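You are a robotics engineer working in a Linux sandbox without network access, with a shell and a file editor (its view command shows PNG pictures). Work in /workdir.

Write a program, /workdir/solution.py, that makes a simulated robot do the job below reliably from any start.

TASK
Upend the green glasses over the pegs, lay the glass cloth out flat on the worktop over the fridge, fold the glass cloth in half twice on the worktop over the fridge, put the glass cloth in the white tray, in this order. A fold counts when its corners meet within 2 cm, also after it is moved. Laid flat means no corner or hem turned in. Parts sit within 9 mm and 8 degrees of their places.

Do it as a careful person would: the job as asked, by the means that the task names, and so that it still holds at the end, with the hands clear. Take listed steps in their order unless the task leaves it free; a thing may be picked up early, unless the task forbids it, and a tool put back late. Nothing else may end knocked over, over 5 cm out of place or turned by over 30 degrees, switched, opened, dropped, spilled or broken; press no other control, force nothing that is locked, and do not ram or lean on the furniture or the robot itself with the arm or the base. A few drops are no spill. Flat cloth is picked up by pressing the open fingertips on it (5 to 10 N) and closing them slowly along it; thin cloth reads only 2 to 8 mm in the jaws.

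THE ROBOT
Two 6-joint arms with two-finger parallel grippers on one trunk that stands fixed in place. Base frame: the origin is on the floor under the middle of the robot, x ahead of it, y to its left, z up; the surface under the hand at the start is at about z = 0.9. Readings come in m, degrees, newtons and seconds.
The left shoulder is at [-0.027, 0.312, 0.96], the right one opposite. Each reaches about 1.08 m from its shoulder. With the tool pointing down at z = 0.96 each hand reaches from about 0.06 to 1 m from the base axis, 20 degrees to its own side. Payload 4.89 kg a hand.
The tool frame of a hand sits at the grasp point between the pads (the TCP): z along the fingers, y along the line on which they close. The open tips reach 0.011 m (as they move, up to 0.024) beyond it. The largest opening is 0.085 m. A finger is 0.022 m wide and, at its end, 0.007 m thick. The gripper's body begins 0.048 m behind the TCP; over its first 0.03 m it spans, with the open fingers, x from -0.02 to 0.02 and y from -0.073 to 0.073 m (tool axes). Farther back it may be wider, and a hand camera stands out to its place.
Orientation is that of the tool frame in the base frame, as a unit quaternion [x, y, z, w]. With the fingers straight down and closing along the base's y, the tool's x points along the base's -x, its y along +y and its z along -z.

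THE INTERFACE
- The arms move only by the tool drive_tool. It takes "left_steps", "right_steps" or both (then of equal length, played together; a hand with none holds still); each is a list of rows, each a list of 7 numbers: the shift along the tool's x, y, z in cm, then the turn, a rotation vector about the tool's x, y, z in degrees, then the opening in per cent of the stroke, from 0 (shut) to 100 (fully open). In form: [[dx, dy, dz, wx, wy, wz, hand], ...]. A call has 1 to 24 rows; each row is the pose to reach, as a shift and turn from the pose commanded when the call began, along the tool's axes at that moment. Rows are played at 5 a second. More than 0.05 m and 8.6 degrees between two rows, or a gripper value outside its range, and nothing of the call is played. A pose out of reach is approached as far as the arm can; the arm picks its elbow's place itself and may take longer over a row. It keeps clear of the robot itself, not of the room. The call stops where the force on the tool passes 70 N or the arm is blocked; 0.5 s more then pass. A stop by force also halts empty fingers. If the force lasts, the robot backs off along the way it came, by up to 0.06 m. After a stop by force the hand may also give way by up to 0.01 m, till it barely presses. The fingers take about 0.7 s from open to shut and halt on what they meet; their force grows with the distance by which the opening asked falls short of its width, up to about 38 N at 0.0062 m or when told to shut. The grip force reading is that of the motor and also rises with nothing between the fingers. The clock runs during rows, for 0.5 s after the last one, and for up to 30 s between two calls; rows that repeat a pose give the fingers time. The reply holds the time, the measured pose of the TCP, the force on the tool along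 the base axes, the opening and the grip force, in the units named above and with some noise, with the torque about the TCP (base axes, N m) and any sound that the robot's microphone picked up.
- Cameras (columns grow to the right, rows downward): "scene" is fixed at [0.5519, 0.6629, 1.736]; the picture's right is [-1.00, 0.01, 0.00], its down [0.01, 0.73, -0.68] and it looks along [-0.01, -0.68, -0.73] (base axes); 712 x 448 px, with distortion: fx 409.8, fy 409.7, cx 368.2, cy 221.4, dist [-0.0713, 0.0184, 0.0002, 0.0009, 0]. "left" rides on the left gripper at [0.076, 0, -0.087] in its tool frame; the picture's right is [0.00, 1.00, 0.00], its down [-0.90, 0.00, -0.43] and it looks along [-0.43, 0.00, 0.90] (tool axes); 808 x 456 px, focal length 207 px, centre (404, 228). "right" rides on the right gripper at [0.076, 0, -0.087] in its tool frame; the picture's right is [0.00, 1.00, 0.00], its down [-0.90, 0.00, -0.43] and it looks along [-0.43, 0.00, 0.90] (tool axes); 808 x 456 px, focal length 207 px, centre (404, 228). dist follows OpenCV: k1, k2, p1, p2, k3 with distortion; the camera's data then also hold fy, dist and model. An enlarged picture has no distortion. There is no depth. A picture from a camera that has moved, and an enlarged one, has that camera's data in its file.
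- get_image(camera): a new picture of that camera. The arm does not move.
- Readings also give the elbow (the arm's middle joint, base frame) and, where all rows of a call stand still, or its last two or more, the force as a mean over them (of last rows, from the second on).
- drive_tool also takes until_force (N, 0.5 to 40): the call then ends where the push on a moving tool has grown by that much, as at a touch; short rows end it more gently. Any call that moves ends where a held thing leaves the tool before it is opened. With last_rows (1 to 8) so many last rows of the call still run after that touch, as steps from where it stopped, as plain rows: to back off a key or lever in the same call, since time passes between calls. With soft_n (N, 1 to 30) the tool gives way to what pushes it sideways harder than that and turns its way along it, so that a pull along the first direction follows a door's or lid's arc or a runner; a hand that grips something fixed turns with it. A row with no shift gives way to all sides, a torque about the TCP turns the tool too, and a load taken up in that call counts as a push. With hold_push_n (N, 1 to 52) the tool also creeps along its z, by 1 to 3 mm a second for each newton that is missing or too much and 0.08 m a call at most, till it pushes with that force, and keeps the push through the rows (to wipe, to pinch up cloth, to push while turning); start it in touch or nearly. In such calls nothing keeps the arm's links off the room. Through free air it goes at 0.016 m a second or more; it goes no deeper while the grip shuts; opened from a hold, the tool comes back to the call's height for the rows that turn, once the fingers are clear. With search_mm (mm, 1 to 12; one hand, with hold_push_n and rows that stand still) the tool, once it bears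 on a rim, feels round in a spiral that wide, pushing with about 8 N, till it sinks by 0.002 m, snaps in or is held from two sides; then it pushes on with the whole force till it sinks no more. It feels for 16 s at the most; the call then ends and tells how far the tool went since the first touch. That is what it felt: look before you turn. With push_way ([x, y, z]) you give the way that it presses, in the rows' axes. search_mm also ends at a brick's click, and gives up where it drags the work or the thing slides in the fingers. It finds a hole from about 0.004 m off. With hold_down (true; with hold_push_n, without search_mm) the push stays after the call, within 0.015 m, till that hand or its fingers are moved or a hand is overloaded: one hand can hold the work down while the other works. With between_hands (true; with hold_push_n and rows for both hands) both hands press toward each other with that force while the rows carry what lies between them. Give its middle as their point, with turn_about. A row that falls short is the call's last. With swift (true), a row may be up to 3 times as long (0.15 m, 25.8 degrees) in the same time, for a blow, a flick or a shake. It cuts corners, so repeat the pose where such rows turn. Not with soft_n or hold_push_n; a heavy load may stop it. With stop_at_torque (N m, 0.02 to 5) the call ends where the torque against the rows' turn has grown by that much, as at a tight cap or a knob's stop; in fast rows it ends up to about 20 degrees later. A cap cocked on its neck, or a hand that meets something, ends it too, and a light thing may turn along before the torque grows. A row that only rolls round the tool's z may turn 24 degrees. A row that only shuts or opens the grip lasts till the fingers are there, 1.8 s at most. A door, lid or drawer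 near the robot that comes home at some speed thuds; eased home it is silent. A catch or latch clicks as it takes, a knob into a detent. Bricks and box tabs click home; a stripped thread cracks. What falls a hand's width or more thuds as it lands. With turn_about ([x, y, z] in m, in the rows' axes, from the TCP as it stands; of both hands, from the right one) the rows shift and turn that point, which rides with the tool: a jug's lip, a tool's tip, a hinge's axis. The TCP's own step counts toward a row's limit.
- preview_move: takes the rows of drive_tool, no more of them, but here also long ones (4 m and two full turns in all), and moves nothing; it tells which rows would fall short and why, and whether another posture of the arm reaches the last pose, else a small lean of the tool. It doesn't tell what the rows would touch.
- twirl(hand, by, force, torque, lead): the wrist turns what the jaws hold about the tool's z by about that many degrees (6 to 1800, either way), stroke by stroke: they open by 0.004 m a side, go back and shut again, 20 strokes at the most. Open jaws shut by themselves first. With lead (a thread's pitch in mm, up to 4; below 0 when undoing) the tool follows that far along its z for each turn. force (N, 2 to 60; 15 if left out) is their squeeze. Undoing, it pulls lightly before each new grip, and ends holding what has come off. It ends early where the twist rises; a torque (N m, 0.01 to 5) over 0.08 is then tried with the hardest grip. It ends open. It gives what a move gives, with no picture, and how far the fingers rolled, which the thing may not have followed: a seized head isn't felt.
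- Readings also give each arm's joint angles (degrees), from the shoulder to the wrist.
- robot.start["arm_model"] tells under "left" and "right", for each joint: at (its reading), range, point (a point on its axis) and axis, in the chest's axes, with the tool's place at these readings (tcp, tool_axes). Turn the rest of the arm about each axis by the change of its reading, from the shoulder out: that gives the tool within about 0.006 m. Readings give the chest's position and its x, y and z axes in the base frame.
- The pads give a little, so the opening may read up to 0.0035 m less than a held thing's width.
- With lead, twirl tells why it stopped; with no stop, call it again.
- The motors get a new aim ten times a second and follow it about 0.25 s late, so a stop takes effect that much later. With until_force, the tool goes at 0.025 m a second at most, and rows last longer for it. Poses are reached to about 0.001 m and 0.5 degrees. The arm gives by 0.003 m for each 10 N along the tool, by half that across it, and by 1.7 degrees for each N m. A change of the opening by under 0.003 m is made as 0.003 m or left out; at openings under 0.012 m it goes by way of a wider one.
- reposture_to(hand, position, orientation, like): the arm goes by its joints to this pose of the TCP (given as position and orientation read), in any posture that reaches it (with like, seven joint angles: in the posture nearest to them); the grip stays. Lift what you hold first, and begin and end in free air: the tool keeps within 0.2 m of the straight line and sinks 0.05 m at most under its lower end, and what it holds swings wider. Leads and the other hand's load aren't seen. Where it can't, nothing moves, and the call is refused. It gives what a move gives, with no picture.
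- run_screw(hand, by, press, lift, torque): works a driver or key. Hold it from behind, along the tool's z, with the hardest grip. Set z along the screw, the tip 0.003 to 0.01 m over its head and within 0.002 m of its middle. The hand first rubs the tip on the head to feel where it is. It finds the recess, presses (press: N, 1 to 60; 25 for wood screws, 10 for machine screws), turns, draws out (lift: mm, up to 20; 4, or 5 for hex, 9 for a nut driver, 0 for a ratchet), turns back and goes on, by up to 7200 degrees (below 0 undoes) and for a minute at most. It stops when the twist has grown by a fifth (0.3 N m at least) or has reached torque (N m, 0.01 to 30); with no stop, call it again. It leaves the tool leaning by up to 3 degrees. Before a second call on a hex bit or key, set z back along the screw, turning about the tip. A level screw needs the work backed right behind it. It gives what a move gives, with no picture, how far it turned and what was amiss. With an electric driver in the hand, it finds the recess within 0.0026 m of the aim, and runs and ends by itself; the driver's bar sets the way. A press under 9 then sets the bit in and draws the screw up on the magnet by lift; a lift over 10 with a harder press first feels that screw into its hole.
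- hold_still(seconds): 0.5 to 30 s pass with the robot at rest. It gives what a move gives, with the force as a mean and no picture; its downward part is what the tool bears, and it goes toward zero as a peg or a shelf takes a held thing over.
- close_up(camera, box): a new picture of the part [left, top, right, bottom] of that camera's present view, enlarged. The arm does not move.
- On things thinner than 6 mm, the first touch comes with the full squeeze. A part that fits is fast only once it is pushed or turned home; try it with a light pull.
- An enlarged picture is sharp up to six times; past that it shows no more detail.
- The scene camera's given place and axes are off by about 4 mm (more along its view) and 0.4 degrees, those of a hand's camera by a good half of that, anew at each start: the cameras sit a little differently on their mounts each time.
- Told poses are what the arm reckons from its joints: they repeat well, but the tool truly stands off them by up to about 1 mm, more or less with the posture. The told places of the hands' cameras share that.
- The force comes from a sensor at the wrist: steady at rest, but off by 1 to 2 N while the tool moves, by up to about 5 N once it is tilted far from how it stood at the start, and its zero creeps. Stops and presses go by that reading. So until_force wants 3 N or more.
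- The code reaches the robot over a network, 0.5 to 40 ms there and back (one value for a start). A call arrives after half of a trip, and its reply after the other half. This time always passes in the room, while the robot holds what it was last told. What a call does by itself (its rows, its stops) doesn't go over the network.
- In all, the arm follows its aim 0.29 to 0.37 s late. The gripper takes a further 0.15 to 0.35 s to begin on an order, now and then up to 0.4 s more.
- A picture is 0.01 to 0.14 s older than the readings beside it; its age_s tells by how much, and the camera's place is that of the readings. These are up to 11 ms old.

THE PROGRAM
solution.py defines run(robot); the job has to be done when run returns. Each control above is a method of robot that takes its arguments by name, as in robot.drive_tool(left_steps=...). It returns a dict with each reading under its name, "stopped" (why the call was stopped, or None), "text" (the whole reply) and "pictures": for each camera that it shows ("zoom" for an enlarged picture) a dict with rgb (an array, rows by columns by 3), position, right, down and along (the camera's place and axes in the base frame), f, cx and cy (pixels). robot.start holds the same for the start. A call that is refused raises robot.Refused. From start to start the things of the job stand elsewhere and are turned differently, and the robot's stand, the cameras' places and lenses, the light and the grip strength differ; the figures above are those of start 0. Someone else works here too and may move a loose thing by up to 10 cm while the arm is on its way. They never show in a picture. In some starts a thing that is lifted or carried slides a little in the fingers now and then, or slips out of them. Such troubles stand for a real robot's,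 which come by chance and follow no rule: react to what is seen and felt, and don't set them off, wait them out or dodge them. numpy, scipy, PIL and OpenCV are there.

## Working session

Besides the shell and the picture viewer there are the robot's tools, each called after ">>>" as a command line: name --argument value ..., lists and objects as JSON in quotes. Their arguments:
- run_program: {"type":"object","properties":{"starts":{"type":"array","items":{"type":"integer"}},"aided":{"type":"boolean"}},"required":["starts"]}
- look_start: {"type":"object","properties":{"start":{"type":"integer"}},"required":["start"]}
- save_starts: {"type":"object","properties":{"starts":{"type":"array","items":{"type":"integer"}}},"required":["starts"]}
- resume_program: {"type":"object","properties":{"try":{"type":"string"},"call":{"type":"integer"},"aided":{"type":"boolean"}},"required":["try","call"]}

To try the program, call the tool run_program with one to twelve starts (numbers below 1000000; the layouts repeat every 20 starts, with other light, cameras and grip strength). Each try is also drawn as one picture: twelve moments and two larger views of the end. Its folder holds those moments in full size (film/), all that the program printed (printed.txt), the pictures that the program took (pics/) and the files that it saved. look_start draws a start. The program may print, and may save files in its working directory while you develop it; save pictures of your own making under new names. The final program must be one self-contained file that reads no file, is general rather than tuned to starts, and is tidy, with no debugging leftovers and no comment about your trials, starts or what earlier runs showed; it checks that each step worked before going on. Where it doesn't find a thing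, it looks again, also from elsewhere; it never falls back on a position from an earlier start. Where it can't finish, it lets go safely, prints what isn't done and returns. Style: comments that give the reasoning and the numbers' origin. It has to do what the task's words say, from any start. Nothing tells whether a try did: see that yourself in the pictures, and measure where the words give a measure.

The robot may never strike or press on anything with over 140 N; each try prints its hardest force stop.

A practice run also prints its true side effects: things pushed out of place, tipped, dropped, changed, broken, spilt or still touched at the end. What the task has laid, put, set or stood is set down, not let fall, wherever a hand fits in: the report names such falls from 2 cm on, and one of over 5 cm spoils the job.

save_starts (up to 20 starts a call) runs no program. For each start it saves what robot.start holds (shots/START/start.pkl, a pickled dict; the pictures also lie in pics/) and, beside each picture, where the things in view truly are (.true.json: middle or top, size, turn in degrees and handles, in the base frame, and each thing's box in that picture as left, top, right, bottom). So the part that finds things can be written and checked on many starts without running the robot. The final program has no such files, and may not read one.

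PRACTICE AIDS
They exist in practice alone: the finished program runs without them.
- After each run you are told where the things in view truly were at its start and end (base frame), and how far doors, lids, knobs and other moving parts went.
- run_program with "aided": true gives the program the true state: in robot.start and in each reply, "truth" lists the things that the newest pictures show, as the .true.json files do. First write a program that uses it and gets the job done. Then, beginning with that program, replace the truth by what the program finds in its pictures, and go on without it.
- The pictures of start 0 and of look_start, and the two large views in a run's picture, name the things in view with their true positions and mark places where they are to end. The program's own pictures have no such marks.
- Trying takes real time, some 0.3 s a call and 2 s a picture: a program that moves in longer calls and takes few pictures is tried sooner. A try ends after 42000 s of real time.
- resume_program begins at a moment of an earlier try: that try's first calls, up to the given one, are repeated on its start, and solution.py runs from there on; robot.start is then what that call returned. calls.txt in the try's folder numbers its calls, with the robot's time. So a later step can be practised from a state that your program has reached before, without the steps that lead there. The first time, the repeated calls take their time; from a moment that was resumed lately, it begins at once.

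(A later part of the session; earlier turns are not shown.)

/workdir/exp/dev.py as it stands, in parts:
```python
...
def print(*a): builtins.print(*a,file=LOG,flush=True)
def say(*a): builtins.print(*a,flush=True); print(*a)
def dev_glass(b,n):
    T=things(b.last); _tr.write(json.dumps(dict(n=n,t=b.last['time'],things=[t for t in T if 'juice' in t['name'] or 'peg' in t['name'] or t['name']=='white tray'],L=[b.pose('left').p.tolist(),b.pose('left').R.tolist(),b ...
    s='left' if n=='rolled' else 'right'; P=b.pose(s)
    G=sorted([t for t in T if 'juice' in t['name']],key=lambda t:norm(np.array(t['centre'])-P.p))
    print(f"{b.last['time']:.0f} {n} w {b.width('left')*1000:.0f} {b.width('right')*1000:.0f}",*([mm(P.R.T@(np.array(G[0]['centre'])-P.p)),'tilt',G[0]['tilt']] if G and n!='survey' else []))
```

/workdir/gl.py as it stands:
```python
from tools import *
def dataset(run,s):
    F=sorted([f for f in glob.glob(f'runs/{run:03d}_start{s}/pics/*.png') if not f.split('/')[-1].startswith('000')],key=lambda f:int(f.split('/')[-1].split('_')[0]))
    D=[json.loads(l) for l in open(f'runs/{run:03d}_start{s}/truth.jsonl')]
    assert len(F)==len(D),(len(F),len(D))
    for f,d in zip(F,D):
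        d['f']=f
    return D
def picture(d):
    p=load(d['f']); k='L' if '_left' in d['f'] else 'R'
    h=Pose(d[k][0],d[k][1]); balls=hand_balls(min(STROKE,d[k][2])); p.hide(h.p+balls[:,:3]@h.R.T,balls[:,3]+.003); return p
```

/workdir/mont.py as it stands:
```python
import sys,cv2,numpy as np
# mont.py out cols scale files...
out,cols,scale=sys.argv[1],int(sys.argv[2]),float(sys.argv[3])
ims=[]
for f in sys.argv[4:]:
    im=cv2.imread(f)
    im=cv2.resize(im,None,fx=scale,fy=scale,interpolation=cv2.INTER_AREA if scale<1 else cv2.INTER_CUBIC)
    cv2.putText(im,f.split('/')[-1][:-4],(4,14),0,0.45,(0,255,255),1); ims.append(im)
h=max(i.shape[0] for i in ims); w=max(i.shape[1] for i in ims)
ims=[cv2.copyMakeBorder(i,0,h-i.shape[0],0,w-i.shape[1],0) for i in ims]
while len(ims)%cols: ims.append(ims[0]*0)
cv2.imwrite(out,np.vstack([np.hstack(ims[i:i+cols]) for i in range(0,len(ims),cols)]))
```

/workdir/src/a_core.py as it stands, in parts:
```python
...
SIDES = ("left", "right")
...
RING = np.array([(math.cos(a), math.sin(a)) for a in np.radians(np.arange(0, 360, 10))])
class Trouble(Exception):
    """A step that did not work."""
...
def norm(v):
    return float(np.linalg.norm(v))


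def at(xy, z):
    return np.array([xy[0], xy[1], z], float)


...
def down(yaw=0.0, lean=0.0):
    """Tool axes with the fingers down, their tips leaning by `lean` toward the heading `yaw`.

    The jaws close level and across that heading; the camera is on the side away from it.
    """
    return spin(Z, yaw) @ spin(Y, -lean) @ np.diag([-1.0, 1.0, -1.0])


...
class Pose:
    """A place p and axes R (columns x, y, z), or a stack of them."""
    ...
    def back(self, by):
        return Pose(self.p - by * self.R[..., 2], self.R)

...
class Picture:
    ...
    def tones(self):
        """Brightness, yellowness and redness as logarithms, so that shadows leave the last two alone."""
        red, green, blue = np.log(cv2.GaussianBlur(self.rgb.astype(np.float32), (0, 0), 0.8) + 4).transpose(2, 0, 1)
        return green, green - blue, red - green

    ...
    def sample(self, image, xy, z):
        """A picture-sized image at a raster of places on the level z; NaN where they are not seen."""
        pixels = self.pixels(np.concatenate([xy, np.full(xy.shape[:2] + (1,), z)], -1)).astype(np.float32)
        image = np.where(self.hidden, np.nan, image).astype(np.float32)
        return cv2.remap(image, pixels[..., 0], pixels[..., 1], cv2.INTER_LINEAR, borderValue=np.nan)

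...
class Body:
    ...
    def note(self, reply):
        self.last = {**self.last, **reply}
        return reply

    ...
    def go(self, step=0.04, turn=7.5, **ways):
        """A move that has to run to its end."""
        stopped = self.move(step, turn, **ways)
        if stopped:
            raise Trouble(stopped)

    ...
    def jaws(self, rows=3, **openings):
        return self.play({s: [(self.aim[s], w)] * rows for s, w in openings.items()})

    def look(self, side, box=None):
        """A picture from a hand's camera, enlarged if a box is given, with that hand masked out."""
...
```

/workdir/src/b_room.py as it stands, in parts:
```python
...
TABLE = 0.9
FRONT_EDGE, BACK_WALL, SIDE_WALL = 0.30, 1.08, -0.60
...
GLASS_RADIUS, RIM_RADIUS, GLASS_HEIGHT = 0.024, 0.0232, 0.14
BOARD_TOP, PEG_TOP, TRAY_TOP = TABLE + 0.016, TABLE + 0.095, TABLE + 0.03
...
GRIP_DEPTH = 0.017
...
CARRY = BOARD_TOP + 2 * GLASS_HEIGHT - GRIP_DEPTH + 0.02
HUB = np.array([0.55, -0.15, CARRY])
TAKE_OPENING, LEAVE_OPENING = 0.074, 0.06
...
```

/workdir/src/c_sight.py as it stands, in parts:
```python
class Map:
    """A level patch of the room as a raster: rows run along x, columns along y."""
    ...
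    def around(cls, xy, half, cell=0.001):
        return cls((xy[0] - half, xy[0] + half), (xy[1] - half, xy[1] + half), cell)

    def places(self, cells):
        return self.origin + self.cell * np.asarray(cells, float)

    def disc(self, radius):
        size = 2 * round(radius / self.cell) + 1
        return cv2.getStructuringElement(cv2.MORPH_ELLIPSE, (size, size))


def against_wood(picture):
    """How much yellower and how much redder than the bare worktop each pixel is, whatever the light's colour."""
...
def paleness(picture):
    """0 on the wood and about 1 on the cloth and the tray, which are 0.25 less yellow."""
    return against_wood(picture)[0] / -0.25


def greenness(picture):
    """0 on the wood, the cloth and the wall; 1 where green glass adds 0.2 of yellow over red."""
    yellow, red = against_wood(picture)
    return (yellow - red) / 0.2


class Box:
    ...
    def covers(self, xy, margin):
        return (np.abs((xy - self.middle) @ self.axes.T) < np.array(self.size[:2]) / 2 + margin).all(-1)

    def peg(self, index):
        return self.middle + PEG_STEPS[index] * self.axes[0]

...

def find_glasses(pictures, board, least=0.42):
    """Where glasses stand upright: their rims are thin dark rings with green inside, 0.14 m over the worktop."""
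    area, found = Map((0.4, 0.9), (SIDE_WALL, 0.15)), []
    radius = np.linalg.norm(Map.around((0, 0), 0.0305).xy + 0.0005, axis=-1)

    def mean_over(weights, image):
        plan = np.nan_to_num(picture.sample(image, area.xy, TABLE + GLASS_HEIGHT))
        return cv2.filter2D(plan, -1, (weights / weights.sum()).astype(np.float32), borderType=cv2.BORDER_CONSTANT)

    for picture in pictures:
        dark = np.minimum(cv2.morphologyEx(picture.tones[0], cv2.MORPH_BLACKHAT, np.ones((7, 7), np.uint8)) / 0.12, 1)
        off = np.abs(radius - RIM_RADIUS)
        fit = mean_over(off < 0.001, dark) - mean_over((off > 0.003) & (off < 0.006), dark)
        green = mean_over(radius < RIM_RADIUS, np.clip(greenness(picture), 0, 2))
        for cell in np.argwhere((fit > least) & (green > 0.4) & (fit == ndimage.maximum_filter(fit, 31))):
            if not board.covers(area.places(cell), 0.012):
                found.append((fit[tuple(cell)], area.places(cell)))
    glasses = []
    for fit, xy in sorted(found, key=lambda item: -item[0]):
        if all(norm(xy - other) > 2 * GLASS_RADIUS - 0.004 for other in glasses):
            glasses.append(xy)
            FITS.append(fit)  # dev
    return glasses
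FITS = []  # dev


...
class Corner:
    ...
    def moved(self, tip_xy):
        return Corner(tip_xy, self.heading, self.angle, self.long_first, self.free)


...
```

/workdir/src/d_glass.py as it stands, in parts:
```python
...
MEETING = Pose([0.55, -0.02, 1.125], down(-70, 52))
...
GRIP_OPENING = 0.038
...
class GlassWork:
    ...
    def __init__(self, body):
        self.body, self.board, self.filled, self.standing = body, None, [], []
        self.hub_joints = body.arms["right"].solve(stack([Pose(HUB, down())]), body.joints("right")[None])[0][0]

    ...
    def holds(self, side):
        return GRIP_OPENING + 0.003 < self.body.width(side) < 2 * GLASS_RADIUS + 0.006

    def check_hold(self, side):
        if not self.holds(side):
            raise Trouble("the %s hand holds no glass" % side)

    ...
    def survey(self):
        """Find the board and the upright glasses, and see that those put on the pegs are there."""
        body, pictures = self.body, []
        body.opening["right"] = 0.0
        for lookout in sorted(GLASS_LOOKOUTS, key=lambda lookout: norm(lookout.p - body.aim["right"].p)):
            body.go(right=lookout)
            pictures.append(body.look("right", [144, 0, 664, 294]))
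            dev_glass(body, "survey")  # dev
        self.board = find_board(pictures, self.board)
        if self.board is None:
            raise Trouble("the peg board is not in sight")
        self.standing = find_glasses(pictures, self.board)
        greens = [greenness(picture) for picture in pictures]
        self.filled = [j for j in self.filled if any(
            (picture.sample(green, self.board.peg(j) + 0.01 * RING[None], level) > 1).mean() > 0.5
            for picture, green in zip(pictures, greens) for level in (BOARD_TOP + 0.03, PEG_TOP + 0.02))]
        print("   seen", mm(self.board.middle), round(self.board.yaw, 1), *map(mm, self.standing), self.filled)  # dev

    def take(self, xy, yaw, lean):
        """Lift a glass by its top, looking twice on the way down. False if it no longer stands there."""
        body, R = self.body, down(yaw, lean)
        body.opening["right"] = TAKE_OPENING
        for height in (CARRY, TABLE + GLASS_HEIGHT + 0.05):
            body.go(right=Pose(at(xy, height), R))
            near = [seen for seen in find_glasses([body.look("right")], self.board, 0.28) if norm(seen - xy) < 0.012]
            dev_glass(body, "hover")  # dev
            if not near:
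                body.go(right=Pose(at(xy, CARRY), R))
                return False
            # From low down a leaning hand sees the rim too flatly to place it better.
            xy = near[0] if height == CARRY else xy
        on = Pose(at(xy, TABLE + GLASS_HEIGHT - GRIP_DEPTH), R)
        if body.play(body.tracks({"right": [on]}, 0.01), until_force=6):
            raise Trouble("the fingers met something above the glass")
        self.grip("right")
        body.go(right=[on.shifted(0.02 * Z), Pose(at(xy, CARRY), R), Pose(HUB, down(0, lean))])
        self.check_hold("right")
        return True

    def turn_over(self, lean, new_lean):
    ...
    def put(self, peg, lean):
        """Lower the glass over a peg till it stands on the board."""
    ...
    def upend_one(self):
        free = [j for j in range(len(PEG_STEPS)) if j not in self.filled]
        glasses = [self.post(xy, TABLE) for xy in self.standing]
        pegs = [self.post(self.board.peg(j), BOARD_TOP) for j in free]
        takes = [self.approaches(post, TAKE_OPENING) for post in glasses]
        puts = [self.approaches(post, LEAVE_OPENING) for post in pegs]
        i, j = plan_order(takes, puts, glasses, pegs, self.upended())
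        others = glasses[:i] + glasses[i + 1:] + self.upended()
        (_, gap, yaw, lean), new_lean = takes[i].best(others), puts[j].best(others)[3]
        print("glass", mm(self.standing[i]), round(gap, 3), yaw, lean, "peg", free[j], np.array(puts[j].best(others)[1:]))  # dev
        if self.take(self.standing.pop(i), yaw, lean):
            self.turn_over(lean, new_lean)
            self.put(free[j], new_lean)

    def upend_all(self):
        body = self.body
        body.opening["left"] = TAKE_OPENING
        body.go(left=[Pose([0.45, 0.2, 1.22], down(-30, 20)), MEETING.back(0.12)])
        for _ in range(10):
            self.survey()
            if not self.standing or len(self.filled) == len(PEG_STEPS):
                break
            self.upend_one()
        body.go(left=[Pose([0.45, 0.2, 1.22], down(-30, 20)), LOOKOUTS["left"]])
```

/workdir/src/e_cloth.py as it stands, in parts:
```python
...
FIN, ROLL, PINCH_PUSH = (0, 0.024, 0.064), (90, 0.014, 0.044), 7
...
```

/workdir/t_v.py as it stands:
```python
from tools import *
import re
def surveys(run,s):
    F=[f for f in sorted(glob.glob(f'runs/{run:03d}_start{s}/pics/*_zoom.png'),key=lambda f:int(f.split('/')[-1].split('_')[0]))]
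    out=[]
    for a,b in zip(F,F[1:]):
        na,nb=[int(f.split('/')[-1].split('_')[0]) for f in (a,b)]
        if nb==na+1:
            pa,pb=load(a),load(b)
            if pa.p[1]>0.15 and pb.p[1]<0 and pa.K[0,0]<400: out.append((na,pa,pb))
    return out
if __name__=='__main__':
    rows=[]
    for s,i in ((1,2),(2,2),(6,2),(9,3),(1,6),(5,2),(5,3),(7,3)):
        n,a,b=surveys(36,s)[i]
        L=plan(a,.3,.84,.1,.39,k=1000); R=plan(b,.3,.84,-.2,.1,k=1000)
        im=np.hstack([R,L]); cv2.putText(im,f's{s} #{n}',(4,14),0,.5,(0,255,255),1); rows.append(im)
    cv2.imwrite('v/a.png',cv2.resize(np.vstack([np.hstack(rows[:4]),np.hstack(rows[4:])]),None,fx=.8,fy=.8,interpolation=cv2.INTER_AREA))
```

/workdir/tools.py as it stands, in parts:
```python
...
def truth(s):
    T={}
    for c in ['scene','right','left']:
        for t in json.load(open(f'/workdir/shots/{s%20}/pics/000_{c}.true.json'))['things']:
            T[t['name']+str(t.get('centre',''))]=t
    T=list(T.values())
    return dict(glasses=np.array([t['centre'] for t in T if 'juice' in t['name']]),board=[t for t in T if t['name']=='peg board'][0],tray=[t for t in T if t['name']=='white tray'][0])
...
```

View /workdir/v/a.png

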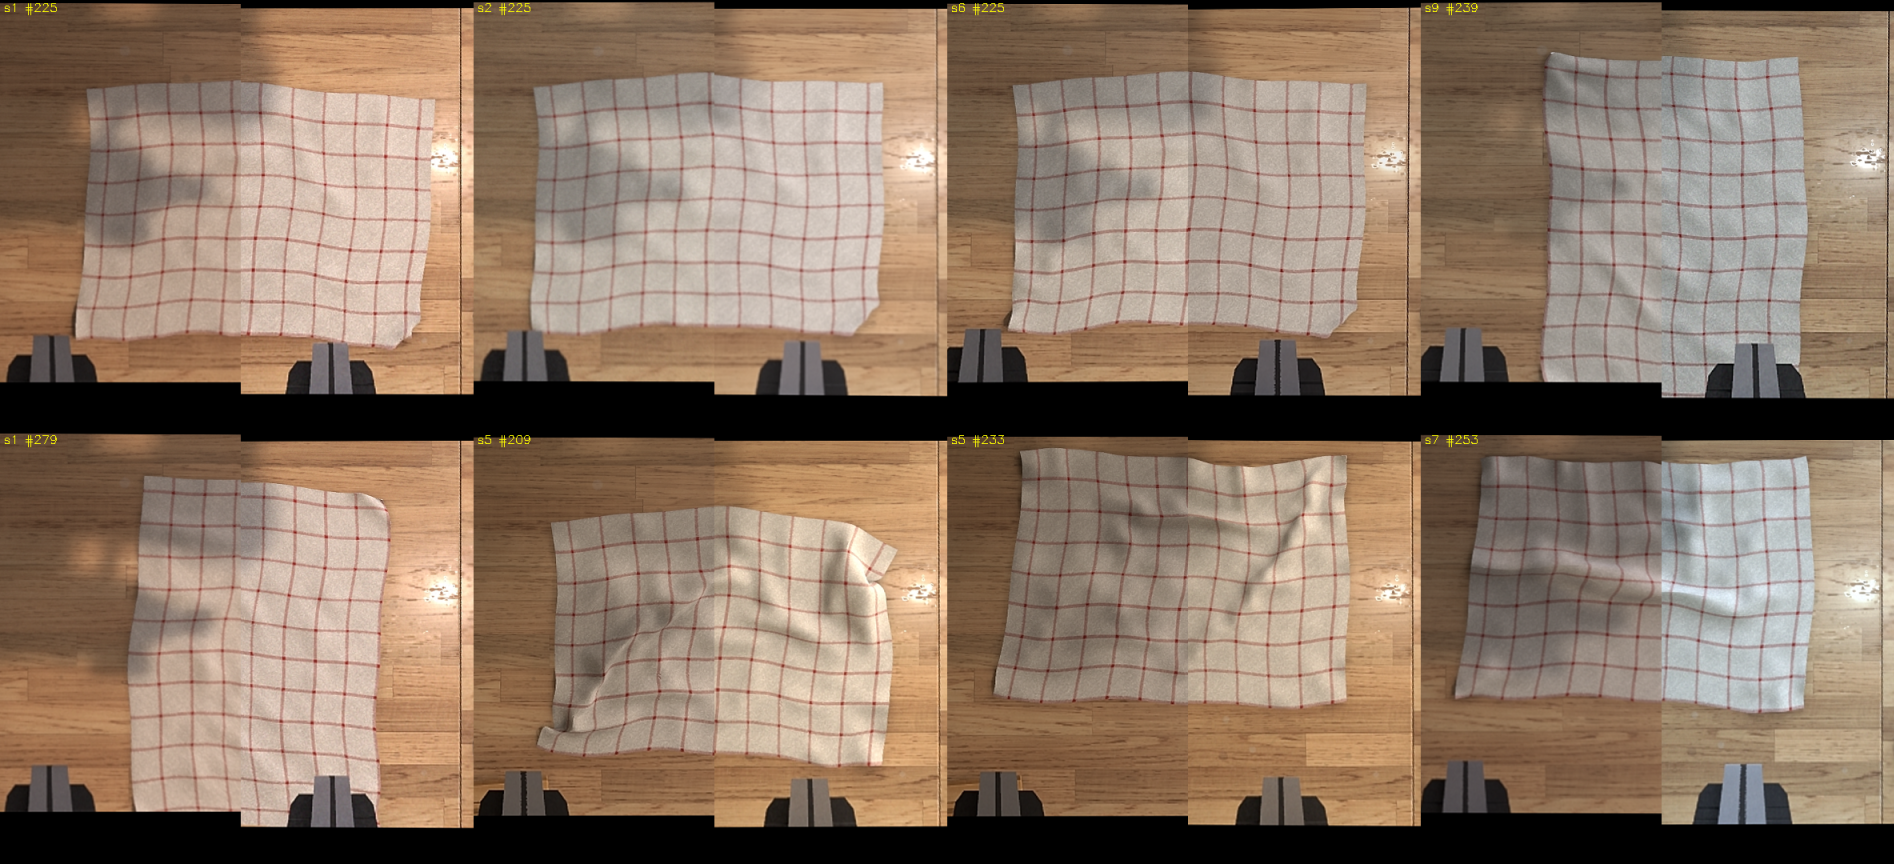

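```bash
cd /workdir; ls runs/036_start5/pics | grep png | sed -n '34,40p' | tr '\n' ' '; python mont.py v/a.png 2 0.9 runs/036_start0/pics/044_zoom.png runs/036_start0/pics/046_zoom.png runs/036_start4/pics/006_zoom.png runs/036_start4/pics/011_right.png runs/036_start4/pics/031_right.png $(ls runs/036_start5/pics/*right.png | sed -n 17p)
```

```text
145_zoom.png 147_zoom.png 150_right.png 153_zoom.png 155_zoom.png 158_right.png 161_zoom.png 
```

View /workdir/v/a.png

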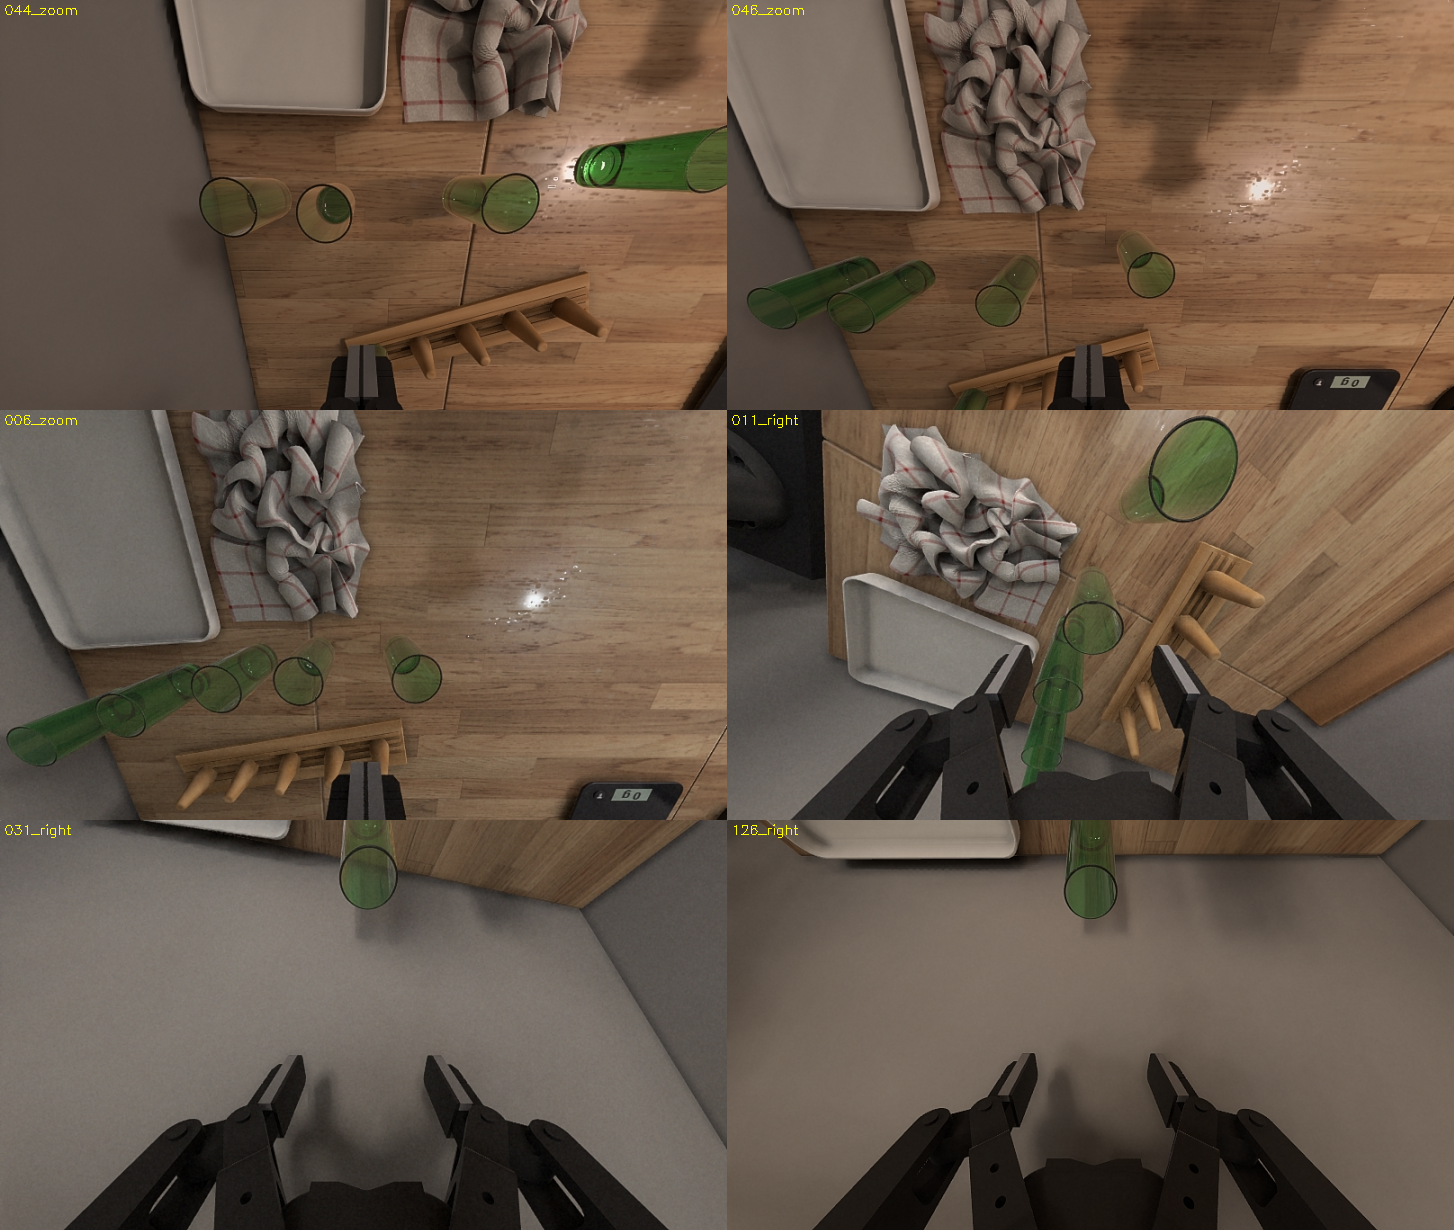

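```bash
cd /workdir && cat > t_g2.py <<'E'
from gl import *
def data(run,s):
    F=sorted([f for f in glob.glob(f'runs/{run:03d}_start{s}/pics/*.png') if not f.split('/')[-1].startswith('000')],key=lambda f:int(f.split('/')[-1].split('_')[0]))
    D=[json.loads(l) for l in open(f'runs/{run:03d}_start{s}/truth.jsonl')]
    for f,d in zip(F,D): d['f']=f
    return D
def scores(p):
    area=Map((0.4,0.9),(SIDE_WALL,0.15))
    radius=np.linalg.norm(Map.around((0,0),0.0305).xy+0.0005,axis=-1)
    def mean_over(w,image):
        pl=np.nan_to_num(p.sample(image,area.xy,TABLE+GLASS_HEIGHT))
        return cv2.filter2D(pl,-1,(w/w.sum()).astype(np.float32),borderType=cv2.BORDER_CONSTANT)
    dark=np.minimum(cv2.morphologyEx(p.tones[0],cv2.MORPH_BLACKHAT,np.ones((7,7),np.uint8))/0.12,1)
    off=np.abs(radius-RIM_RADIUS)
    fit=mean_over(off<0.001,dark)-mean_over((off>0.003)&(off<0.006),dark)
    y,r=against_wood(p)
    return area,fit,[mean_over(radius<RIM_RADIUS,np.clip(v,-1,2)) for v in ((y-r)/.2,-r/.2,y/.2)]
if __name__=='__main__':
    rows=[]
    for s in range(12):
        G=truth(s)['glasses']; n=0
        for d in data(36,s):
            if d['n'] not in('hover','survey'): continue
            if d['n']=='survey':
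                n+=1
                if n>2: continue
            p=picture(d); area,fit,gr=scores(p)
            T=G if d['n']=='survey' else [min(G,key=lambda g:norm(g[:2]-np.array(d['R'][0][:2])))]
            for g in T:
                if d['n']=='survey' and norm(g[:2]-p.p[:2])>.2: continue
                m=np.linalg.norm(area.xy-g[:2],axis=-1)<.012
                c=np.unravel_index(np.where(m,fit,-9).argmax(),fit.shape)
                rows.append((s,d['n']=='hover',d['R'][0][2],fit[c],*[x[c] for x in gr],1000*norm(area.places(c)-g[:2])))
    R=np.array(rows); np.set_printoptions(precision=2,suppress=True,linewidth=200)
    for k in (0,1):
        A=R[R[:,1]==k]; print('hover' if k else 'survey',len(A)); print(np.percentile(A[:,3:],[0,5,50,100],axis=0))
        print(np.unique(A[(A[:,3]<.5)|(A[:,4]<.5)].round(1),axis=0)[:16])
E
python t_g2.py
```

```text
survey 74
[[0.31 0.16 0.14 0.08 0.  ]
 [0.53 1.2  0.97 0.29 0.  ]
 [0.71 1.77 1.38 0.78 2.24]
 [0.82 1.98 1.96 1.4  7.81]]
[[1.  0.  1.2 0.3 0.2 0.1 0.1 2.2]
 [4.  0.  1.2 0.4 1.2 1.1 0.5 4.5]
 [4.  0.  1.2 0.5 1.8 1.4 0.9 5. ]]
hover 104
[[ 0.2   0.    0.   -0.23  0.  ]
 [ 0.23  0.    0.    0.    1.  ]
 [ 0.67  1.8   1.45  0.63  2.24]
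 [ 0.8   1.98  2.    1.24  6.08]]
[[ 1.   1.   1.1  0.4  2.   2.   0.3  1. ]
 [ 1.   1.   1.1  0.5  2.   1.9  0.6  2. ]
 [ 2.   1.   1.1  0.4  1.9  2.   0.3  1.4]
 [ 2.   1.   1.1  0.5  1.9  1.9  0.7  1. ]
 [ 4.   1.   1.1  0.2  1.9  1.6  0.8  1.4]
 [ 4.   1.   1.1  0.2  2.   1.9  0.6  1. ]
 [ 4.   1.   1.1  0.2  2.   1.9  0.6  1.4]
 [ 5.   1.   1.1  0.5  2.   1.9  0.9  3.6]
 [ 5.   1.   1.2  0.7  0.   0.   0.   2.2]
 [ 5.   1.   1.2  0.7  0.   0.   0.   2.8]
 [ 5.   1.   1.2  0.8  0.   0.   0.   2.8]
 [ 7.   1.   1.1  0.5  1.9  1.8  0.6  1. ]
 [ 9.   1.   1.1  0.5  1.9  1.8  0.7  3.2]
 [ 9.   1.   1.1  0.5  1.9  2.   0.1  4. ]
 [10.   1.   1.1  0.4  2.   2.   0.1  2.2]
 [11.   1.   1.1  0.4  1.9  2.  -0.2  2.8]]
```

```bash
cd /workdir
python - <<'E'
import re
p='/workdir/src/c_sight.py'; s=open(p).read()
old=s[s.index('def find_glasses'):s.index('FITS = []')]
new='''def rims(picture, area):
    """How well a glass's rim fits at each place: a thin dark ring, 0.14 m over the worktop."""
    dark = np.minimum(cv2.morphologyEx(picture.tones[0], cv2.MORPH_BLACKHAT, np.ones((7, 7), np.uint8)) / 0.12, 1)
    dark = np.nan_to_num(picture.sample(dark, area.xy, TABLE + GLASS_HEIGHT))
    # The camera's place is only known to a few millimetres, which makes the ring up to 1 mm larger or smaller.
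    on = [ring_mean(dark, radius - 0.0007, radius + 0.0007) for radius in RIM_RADIUS + np.arange(-0.0015, 0.0016, 0.0005)]
    return np.max(on, 0) - (ring_mean(dark, 0.016, 0.0195) + ring_mean(dark, 0.027, 0.03)) / 2


def ring_mean(plan, inner, outer):
    """The mean over a ring round each place of a millimetre raster."""
    radius = np.hypot(*np.mgrid[-30:31, -30:31]) / 1000
    ring = ((radius >= inner) & (radius < outer)).astype(np.float32)
    return cv2.filter2D(plan, -1, ring / ring.sum(), borderType=cv2.BORDER_CONSTANT)


def find_glasses(pictures, board):
    """Where glasses stand off the board: rims with green inside."""
    area, found = Map((0.4, 0.9), (SIDE_WALL, 0.15)), []
    for picture in pictures:
        fit = rims(picture, area)
        green = np.nan_to_num(picture.sample(np.clip(greenness(picture), 0, 2), area.xy, TABLE + GLASS_HEIGHT))
        for cell in np.argwhere((fit > 0.45) & (ring_mean(green, 0, RIM_RADIUS) > 0.4) & (fit == ndimage.maximum_filter(fit, 31))):
            if not board.covers(area.places(cell), 0.012):
                found.append((fit[tuple(cell)], area.places(cell)))
    glasses = []
    for fit, xy in sorted(found, key=lambda item: -item[0]):
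        if all(norm(xy - other) > 2 * GLASS_RADIUS - 0.004 for other in glasses):
            glasses.append(xy)
    return glasses


def find_rim(picture, xy):
    """The middle of a rim within 12 mm of this place, or None."""
    area = Map.around(xy, 0.045)
    fit = np.where(np.linalg.norm(area.xy - xy, axis=-1) < 0.012, rims(picture, area), 0)
    return area.places(np.unravel_index(fit.argmax(), fit.shape)) if fit.max() > 0.25 else None
'''
s=s.replace(old,new).replace('FITS = []  # dev\n','')
open(p,'w').write(s)
E
cat > t_g2.py <<'E'
from gl import *
from multiprocessing import Pool
def data(run,s):
    F=sorted([f for f in glob.glob(f'runs/{run:03d}_start{s}/pics/*.png') if not f.split('/')[-1].startswith('000')],key=lambda f:int(f.split('/')[-1].split('_')[0]))
    D=[json.loads(l) for l in open(f'runs/{run:03d}_start{s}/truth.jsonl')]
    for f,d in zip(F,D): d['f']=f
    return D
def one(s):
    G=truth(s)['glasses']; n=0; rows=[]; area=Map((0.4,0.9),(SIDE_WALL,0.15))
    for d in data(36,s):
        if d['n'] not in('hover','survey'): continue
        if d['n']=='survey':
            n+=1
            if n>2: continue
        p=picture(d); fit=rims(p,area)
        T=G if d['n']=='survey' else [min(G,key=lambda g:norm(g[:2]-np.array(d['R'][0][:2])))]
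        far=np.min([np.linalg.norm(area.xy-g[:2],axis=-1) for g in G],0)>.014
        green=ring_mean(np.nan_to_num(p.sample(np.clip(greenness(p),0,2),area.xy,TABLE+GLASS_HEIGHT)),0,RIM_RADIUS)
        for g in T:
            if d['n']=='survey' and norm(g[:2]-p.p[:2])>.2: continue
            r=np.linalg.norm(area.xy-g[:2],axis=-1)
            c=np.unravel_index(np.where(r<.012,fit,-9).argmax(),fit.shape)
            rows.append((s,(d['n']=='hover')+(d['R'][0][2]<1.15),fit[c],fit[far&(green>.4)].max(initial=0) if d['n']=='survey' else fit[far&(r<.06)].max(),1000*norm(area.places(c)-g[:2])))
    return rows
if __name__=='__main__':
    R=np.array(sum(Pool(6).map(one,range(12)),[])); np.set_printoptions(precision=2,suppress=True,linewidth=200)
    for k in (0,1,2):
        A=R[R[:,1]==k]; print(k,len(A)); print(np.percentile(A[:,2:],[0,5,50,95,100],axis=0).T)
E
python t_g2.py
cat > t_gl.py <<'E'
from t_v import *
for s in (1,2,5,6,7,9,11):
    n,a,b=surveys(36,s)[2]
    for p in (a,b):
        A=Map((.32,.8),(-.24,.38)); red=p.sample(cv2.GaussianBlur(p.rgb[...,0].astype(np.float32),(0,0),.8),A.xy,TABLE); pale=p.sample(paleness(p),A.xy,TABLE)
        m=(pale>.55).astype(np.uint8); k,l=cv2.connectedComponents(cv2.morphologyEx(m,cv2.MORPH_OPEN,A.disc(.002))); big_=np.bincount(l.ravel())[1:].argmax()+1
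        cl=cv2.erode((l==big_).astype(np.uint8),A.disc(.006))>0; gl=(m>0)&(cv2.dilate((l==big_).astype(np.uint8),A.disc(.006))==0)&(A.xy[...,1]>-.2)
        print(s,'cloth',np.percentile(red[cl],[50,90,99.5]).round(),'wood',np.nanpercentile(red[pale<.3],[50,90,97]).round(),'glare',gl.sum(),np.percentile(red[gl],[5,25,50]).round() if gl.any() else '')
E
python t_gl.py
```

```text
0 74
[[0.33 0.65 0.76 0.83 0.87]
 [0.23 0.24 0.27 0.33 0.46]
 [0.   0.65 2.24 5.03 8.6 ]]
1 57
[[0.62 0.66 0.74 0.81 0.82]
 [0.18 0.21 0.27 0.39 0.41]
 [0.   1.   2.24 5.51 6.08]]
2 47
[[0.46 0.48 0.62 0.79 0.8 ]
 [0.17 0.18 0.26 0.32 0.34]
 [1.   1.   2.83 4.12 5.39]]
1 cloth [204. 225. 249.] wood [161. 207. 218.] glare 294 [120. 234. 247.]
1 cloth [189. 208. 217.] wood [135. 183. 197.] glare 4465 [21. 31. 85.]
2 cloth [192. 212. 221.] wood [157. 198. 206.] glare 7821 [ 38.  55. 122.]
2 cloth [194. 216. 226.] wood [152. 197. 206.] glare 0 
5 cloth [189. 223. 254.] wood [156. 203. 214.] glare 4692 [ 30.  47. 119.]
5 cloth [166. 196. 217.] wood [131. 171. 188.] glare 3881 [18. 30. 88.]
6 cloth [168. 188. 203.] wood [135. 174. 183.] glare 6160 [25. 33. 87.]
6 cloth [193. 217. 226.] wood [145. 192. 206.] glare 5027 [19. 30. 83.]
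7 cloth [161. 188. 217.] wood [132. 171. 179.] glare 10 [200. 202. 207.]
7 cloth [167. 197. 227.] wood [130. 172. 185.] glare 5103 [21. 32. 83.]
9 cloth [122. 160. 184.] wood [123. 151. 156.] glare 8688 [ 30.  39. 107.]
9 cloth [126. 173. 200.] wood [135. 163. 170.] glare 5339 [24. 34. 84.]
11 cloth [149. 168. 188.] wood [123. 158. 164.] glare 8322 [27. 47. 96.]
11 cloth [143. 162. 174.] wood [110. 146. 155.] glare 4955 [17. 25. 70.]
```

```bash
cd /workdir; sed -i 's/(fit > 0.45) \& (ring_mean/(fit > 0.5) \& (ring_mean/; s/if fit.max() > 0.25 else None/if fit.max() > 0.38 else None/' src/c_sight.py && grep -n "fit > 0\|fit.max() >" src/c_sight.py | cut -c1-150; cat > t_sl.py <<'E'
from tools import *
for run in (35,36):
  for s in range(12):
    try: D=[json.loads(l) for l in open(f'runs/{run:03d}_start{s}/truth.jsonl')]
    except Exception: continue
    out=[]
    for d in D:
        if d['n'] in('survey','hover'): continue
        k='L' if d['n'].startswith('rolled') else 'R'; P=Pose(d[k][0],d[k][1])
        G=[t for t in d['things'] if 'juice' in t['name']]
        if not G or not .04<d[k][2]<.05: continue
        g=min(G,key=lambda t:norm(np.array(t['centre'])-P.p)); v=np.array(g['centre'])-P.p
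        if norm(v)>.1: continue
        out.append(f"{d['n'][0]}{1000*((P.R.T@v)[0] if k=='L' else -v[2]-.053):.0f}")
    print(run,s,' '.join(out)[:150])
E
python t_sl.py
```

```text
124:        for cell in np.argwhere((fit > 0.5) & (ring_mean(green, 0, RIM_RADIUS) > 0.4) & (fit == ndimage.maximum_filter(fit, 31))):
138:    return area.places(np.unravel_index(fit.argmax(), fit.shape)) if fit.max() > 0.38 else None
35 1 m-11 r1 r-12 o-1 m-11 r0 r-9 o1 m-11 r2 r-11 o-1 m-11 r2 r-12 o-3 m-12 r1 r-11 o-0
35 2 m-11 r1 r-13 o-2 m-11 r1 r-11 o0 m-11 r1 r-12 o0 m-11 r-0 r-12 o-1 m-11 r1 r-11 o1
35 3 m-11 r1 r-13 o-2 m-11 r-2 r-9 o4 m-11 r0 r-11 o-0 m-12 r-1 r-9 o2 m-11 r-0 r-10 o1
35 4 m-7 r5 r-14 o-4 m-11 r3 r-13 o3 m-11 r1 r-11 o-1 m-5 r10 r-20 o-12 m-11 r0 r-10 o2
35 5 m-11 r0 r-11 o1
35 6 m-11 r-2 r-9 o2 m1 r16 r-24 o-16 m-12 r-2 r-10 o1 m-11 r1 r-13 o-3
35 7 m-12 r-3 r-8 o4
35 8 m-11 r2 r-13 o-2 m-11 r-3 r-6 o11 m-11 r-0 r-10 o1 m-10 r-0 r-10 o2 m-12 r-1 r-10 o1
35 9 m-12 r2 r-12 o-2 m-11 r1 r-12 o-0 m-10 r4 r-15 o-5 m-11 r0 r-10 o1
35 10 m-6 r6 r-16 o-6 m-12 r-1 r-10 o3 m-11 r-1 r-9 o3 m-8 r5 r-15 o-1 m-12 r-2 r-10 o2
35 11 m-11 r-0 r-11 o-0
36 0 r1 h-1 o-1 r0 h0 o-0
36 1 r-2 h5 o4 r0 h1 o1 r-1 h3 o4 r-1 h2 o1 r1 h-1 o-2
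36 2 r1 h-1 o-1 r-0 h0 o-0 r1 h-1 o-1 r-1 h2 o1 r2 h-2 o-1
36 3 r-1 h2 o1 r-0 h1 o1
36 4 
36 5 r-0 h0 o5 r-0 h1 o1 r-1 h2 o3
36 6 r-2 h2 o3 r5 h-4 o-5 r-2 h2 o7 r-2 h1 o1 r-1 h2 o2
36 7 r-3 h3 o4 r-3 h4 o4 r-2 h2 o1 r-3 h5 o5 r-4 h4 o3
36 8 
36 9 r1 h-1 o-0 r4 h-4 o-4 r3 h-3 o-3 r3 h-2 o-3 r2 h-1 o-1
36 10 r-2 h3 o3 r3 h-4 o0
36 11 r7 h-9 o-8 r1 h-1 o-1 r2 h-2 o-2 r0 h-1 o-1 r-0 h-1 o-1
```

```bash
cd /workdir && python - <<'E'
p='/workdir/src/d_glass.py'; s=open(p).read()
def rep(a,b):
    global s
    assert s.count(a)==1,(a,s.count(a)); s=s.replace(a,b)
rep('''        greens = [greenness(picture) for picture in pictures]
        self.filled = [j for j in self.filled if any(
            (picture.sample(green, self.board.peg(j) + 0.01 * RING[None], level) > 1).mean() > 0.5
            for picture, green in zip(pictures, greens) for level in (BOARD_TOP + 0.03, PEG_TOP + 0.02))]
''','''        self.filled = [j for j in self.filled if not seen_bare(pictures, self.board.peg(j))]
''')
old=s[s.index('    def take(self'):s.index('        on = Pose(at(xy, TABLE + GLASS_HEIGHT - GRIP_DEPTH), R)')]
rep(old,'''    def take(self, xy, yaw, lean):
        """Lift a glass by its top, looking twice on the way down in case it has been moved."""
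        body, R = self.body, down(yaw, lean)
        body.opening["right"] = TAKE_OPENING
        for height in (CARRY, TABLE + GLASS_HEIGHT + 0.05):
            body.go(right=Pose(at(xy, height), R))
            seen = find_rim(body.look("right"), xy)
            dev_glass(body, "hover")  # dev
            # If two surveys in a row find it at the same place, it is the near look that errs.
            if seen is None and all(norm(xy - place) > 0.006 for place in self.missed):
                self.missed.append(xy)
                raise Trouble("the glass is no longer where it stood")
            # From low down a leaning hand sees the rim too flatly to place it better.
            xy = seen if height == CARRY and seen is not None else xy
''')
rep('''        self.check_hold("right")
        return True
''','''        self.check_hold("right")
''')
rep('self.body, self.board, self.filled, self.standing = body, None, [], []','self.body, self.board, self.filled, self.standing, self.missed = body, None, [], [], []')
rep('''        if self.take(self.standing.pop(i), yaw, lean):
            self.turn_over(lean, new_lean)
            self.put(free[j], new_lean)
''','''        xy = self.standing.pop(i)
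        try:
            self.take(xy, yaw, lean)
            self.turn_over(lean, new_lean)
            self.put(free[j], new_lean)
        except Trouble as trouble:
            say("glass:", str(trouble)[:60])  # dev
            self.recover()

    def recover(self):
        """After a mishap: stand a glass that is still held on the free worktop, and get the hands clear."""
        body = self.body
        body.note(body.robot.hold_still(seconds=0.5))
        held = [side for side in SIDES if body.opening[side] == GRIP_OPENING and self.holds(side)]
        if held == ["left"]:
            raise Trouble("the right hand cannot take the glass back")
        if norm(body.aim["left"].p - MEETING.p) < 0.1:
            body.jaws(left=TAKE_OPENING)
            body.go(left=body.aim["left"].back(0.12))
        if held:
            body.go(right=Pose(HUB, down(0, body.lean("right"))))
        body.opening["right"] = GRIP_OPENING if held else TAKE_OPENING
        body.go(right=Pose(at(body.aim["right"].p, max(CARRY, body.aim["right"].p[2])), body.aim["right"].R))
''')
rep('for _ in range(10):','for _ in range(14):')
open(p,'w').write(s)

p='/workdir/src/c_sight.py'; s=open(p).read()
rep('''def find_rim(''','''def seen_bare(pictures, peg):
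    """Whether the pictures show this peg, and none of them shows green glass over it."""
    greens = [picture.sample(greenness(picture), peg + 0.01 * RING[None], level)
              for picture in pictures for level in (BOARD_TOP + 0.03, PEG_TOP - 0.01)]
    return sum(np.isfinite(green).all() for green in greens) >= 2 and not any((green > 1).mean() > 0.3 for green in greens)


def find_rim(''')
open(p,'w').write(s)
E
sed -n '/def turn_over/,/def put/p' src/d_glass.py | head -5
```

```text
    def turn_over(self, lean, new_lean):
        body = self.body
        body.go(right=[meeting(lean, 0.03), meeting(lean)])
        body.go(step=0.025, left=MEETING)
        self.grip("left")
```

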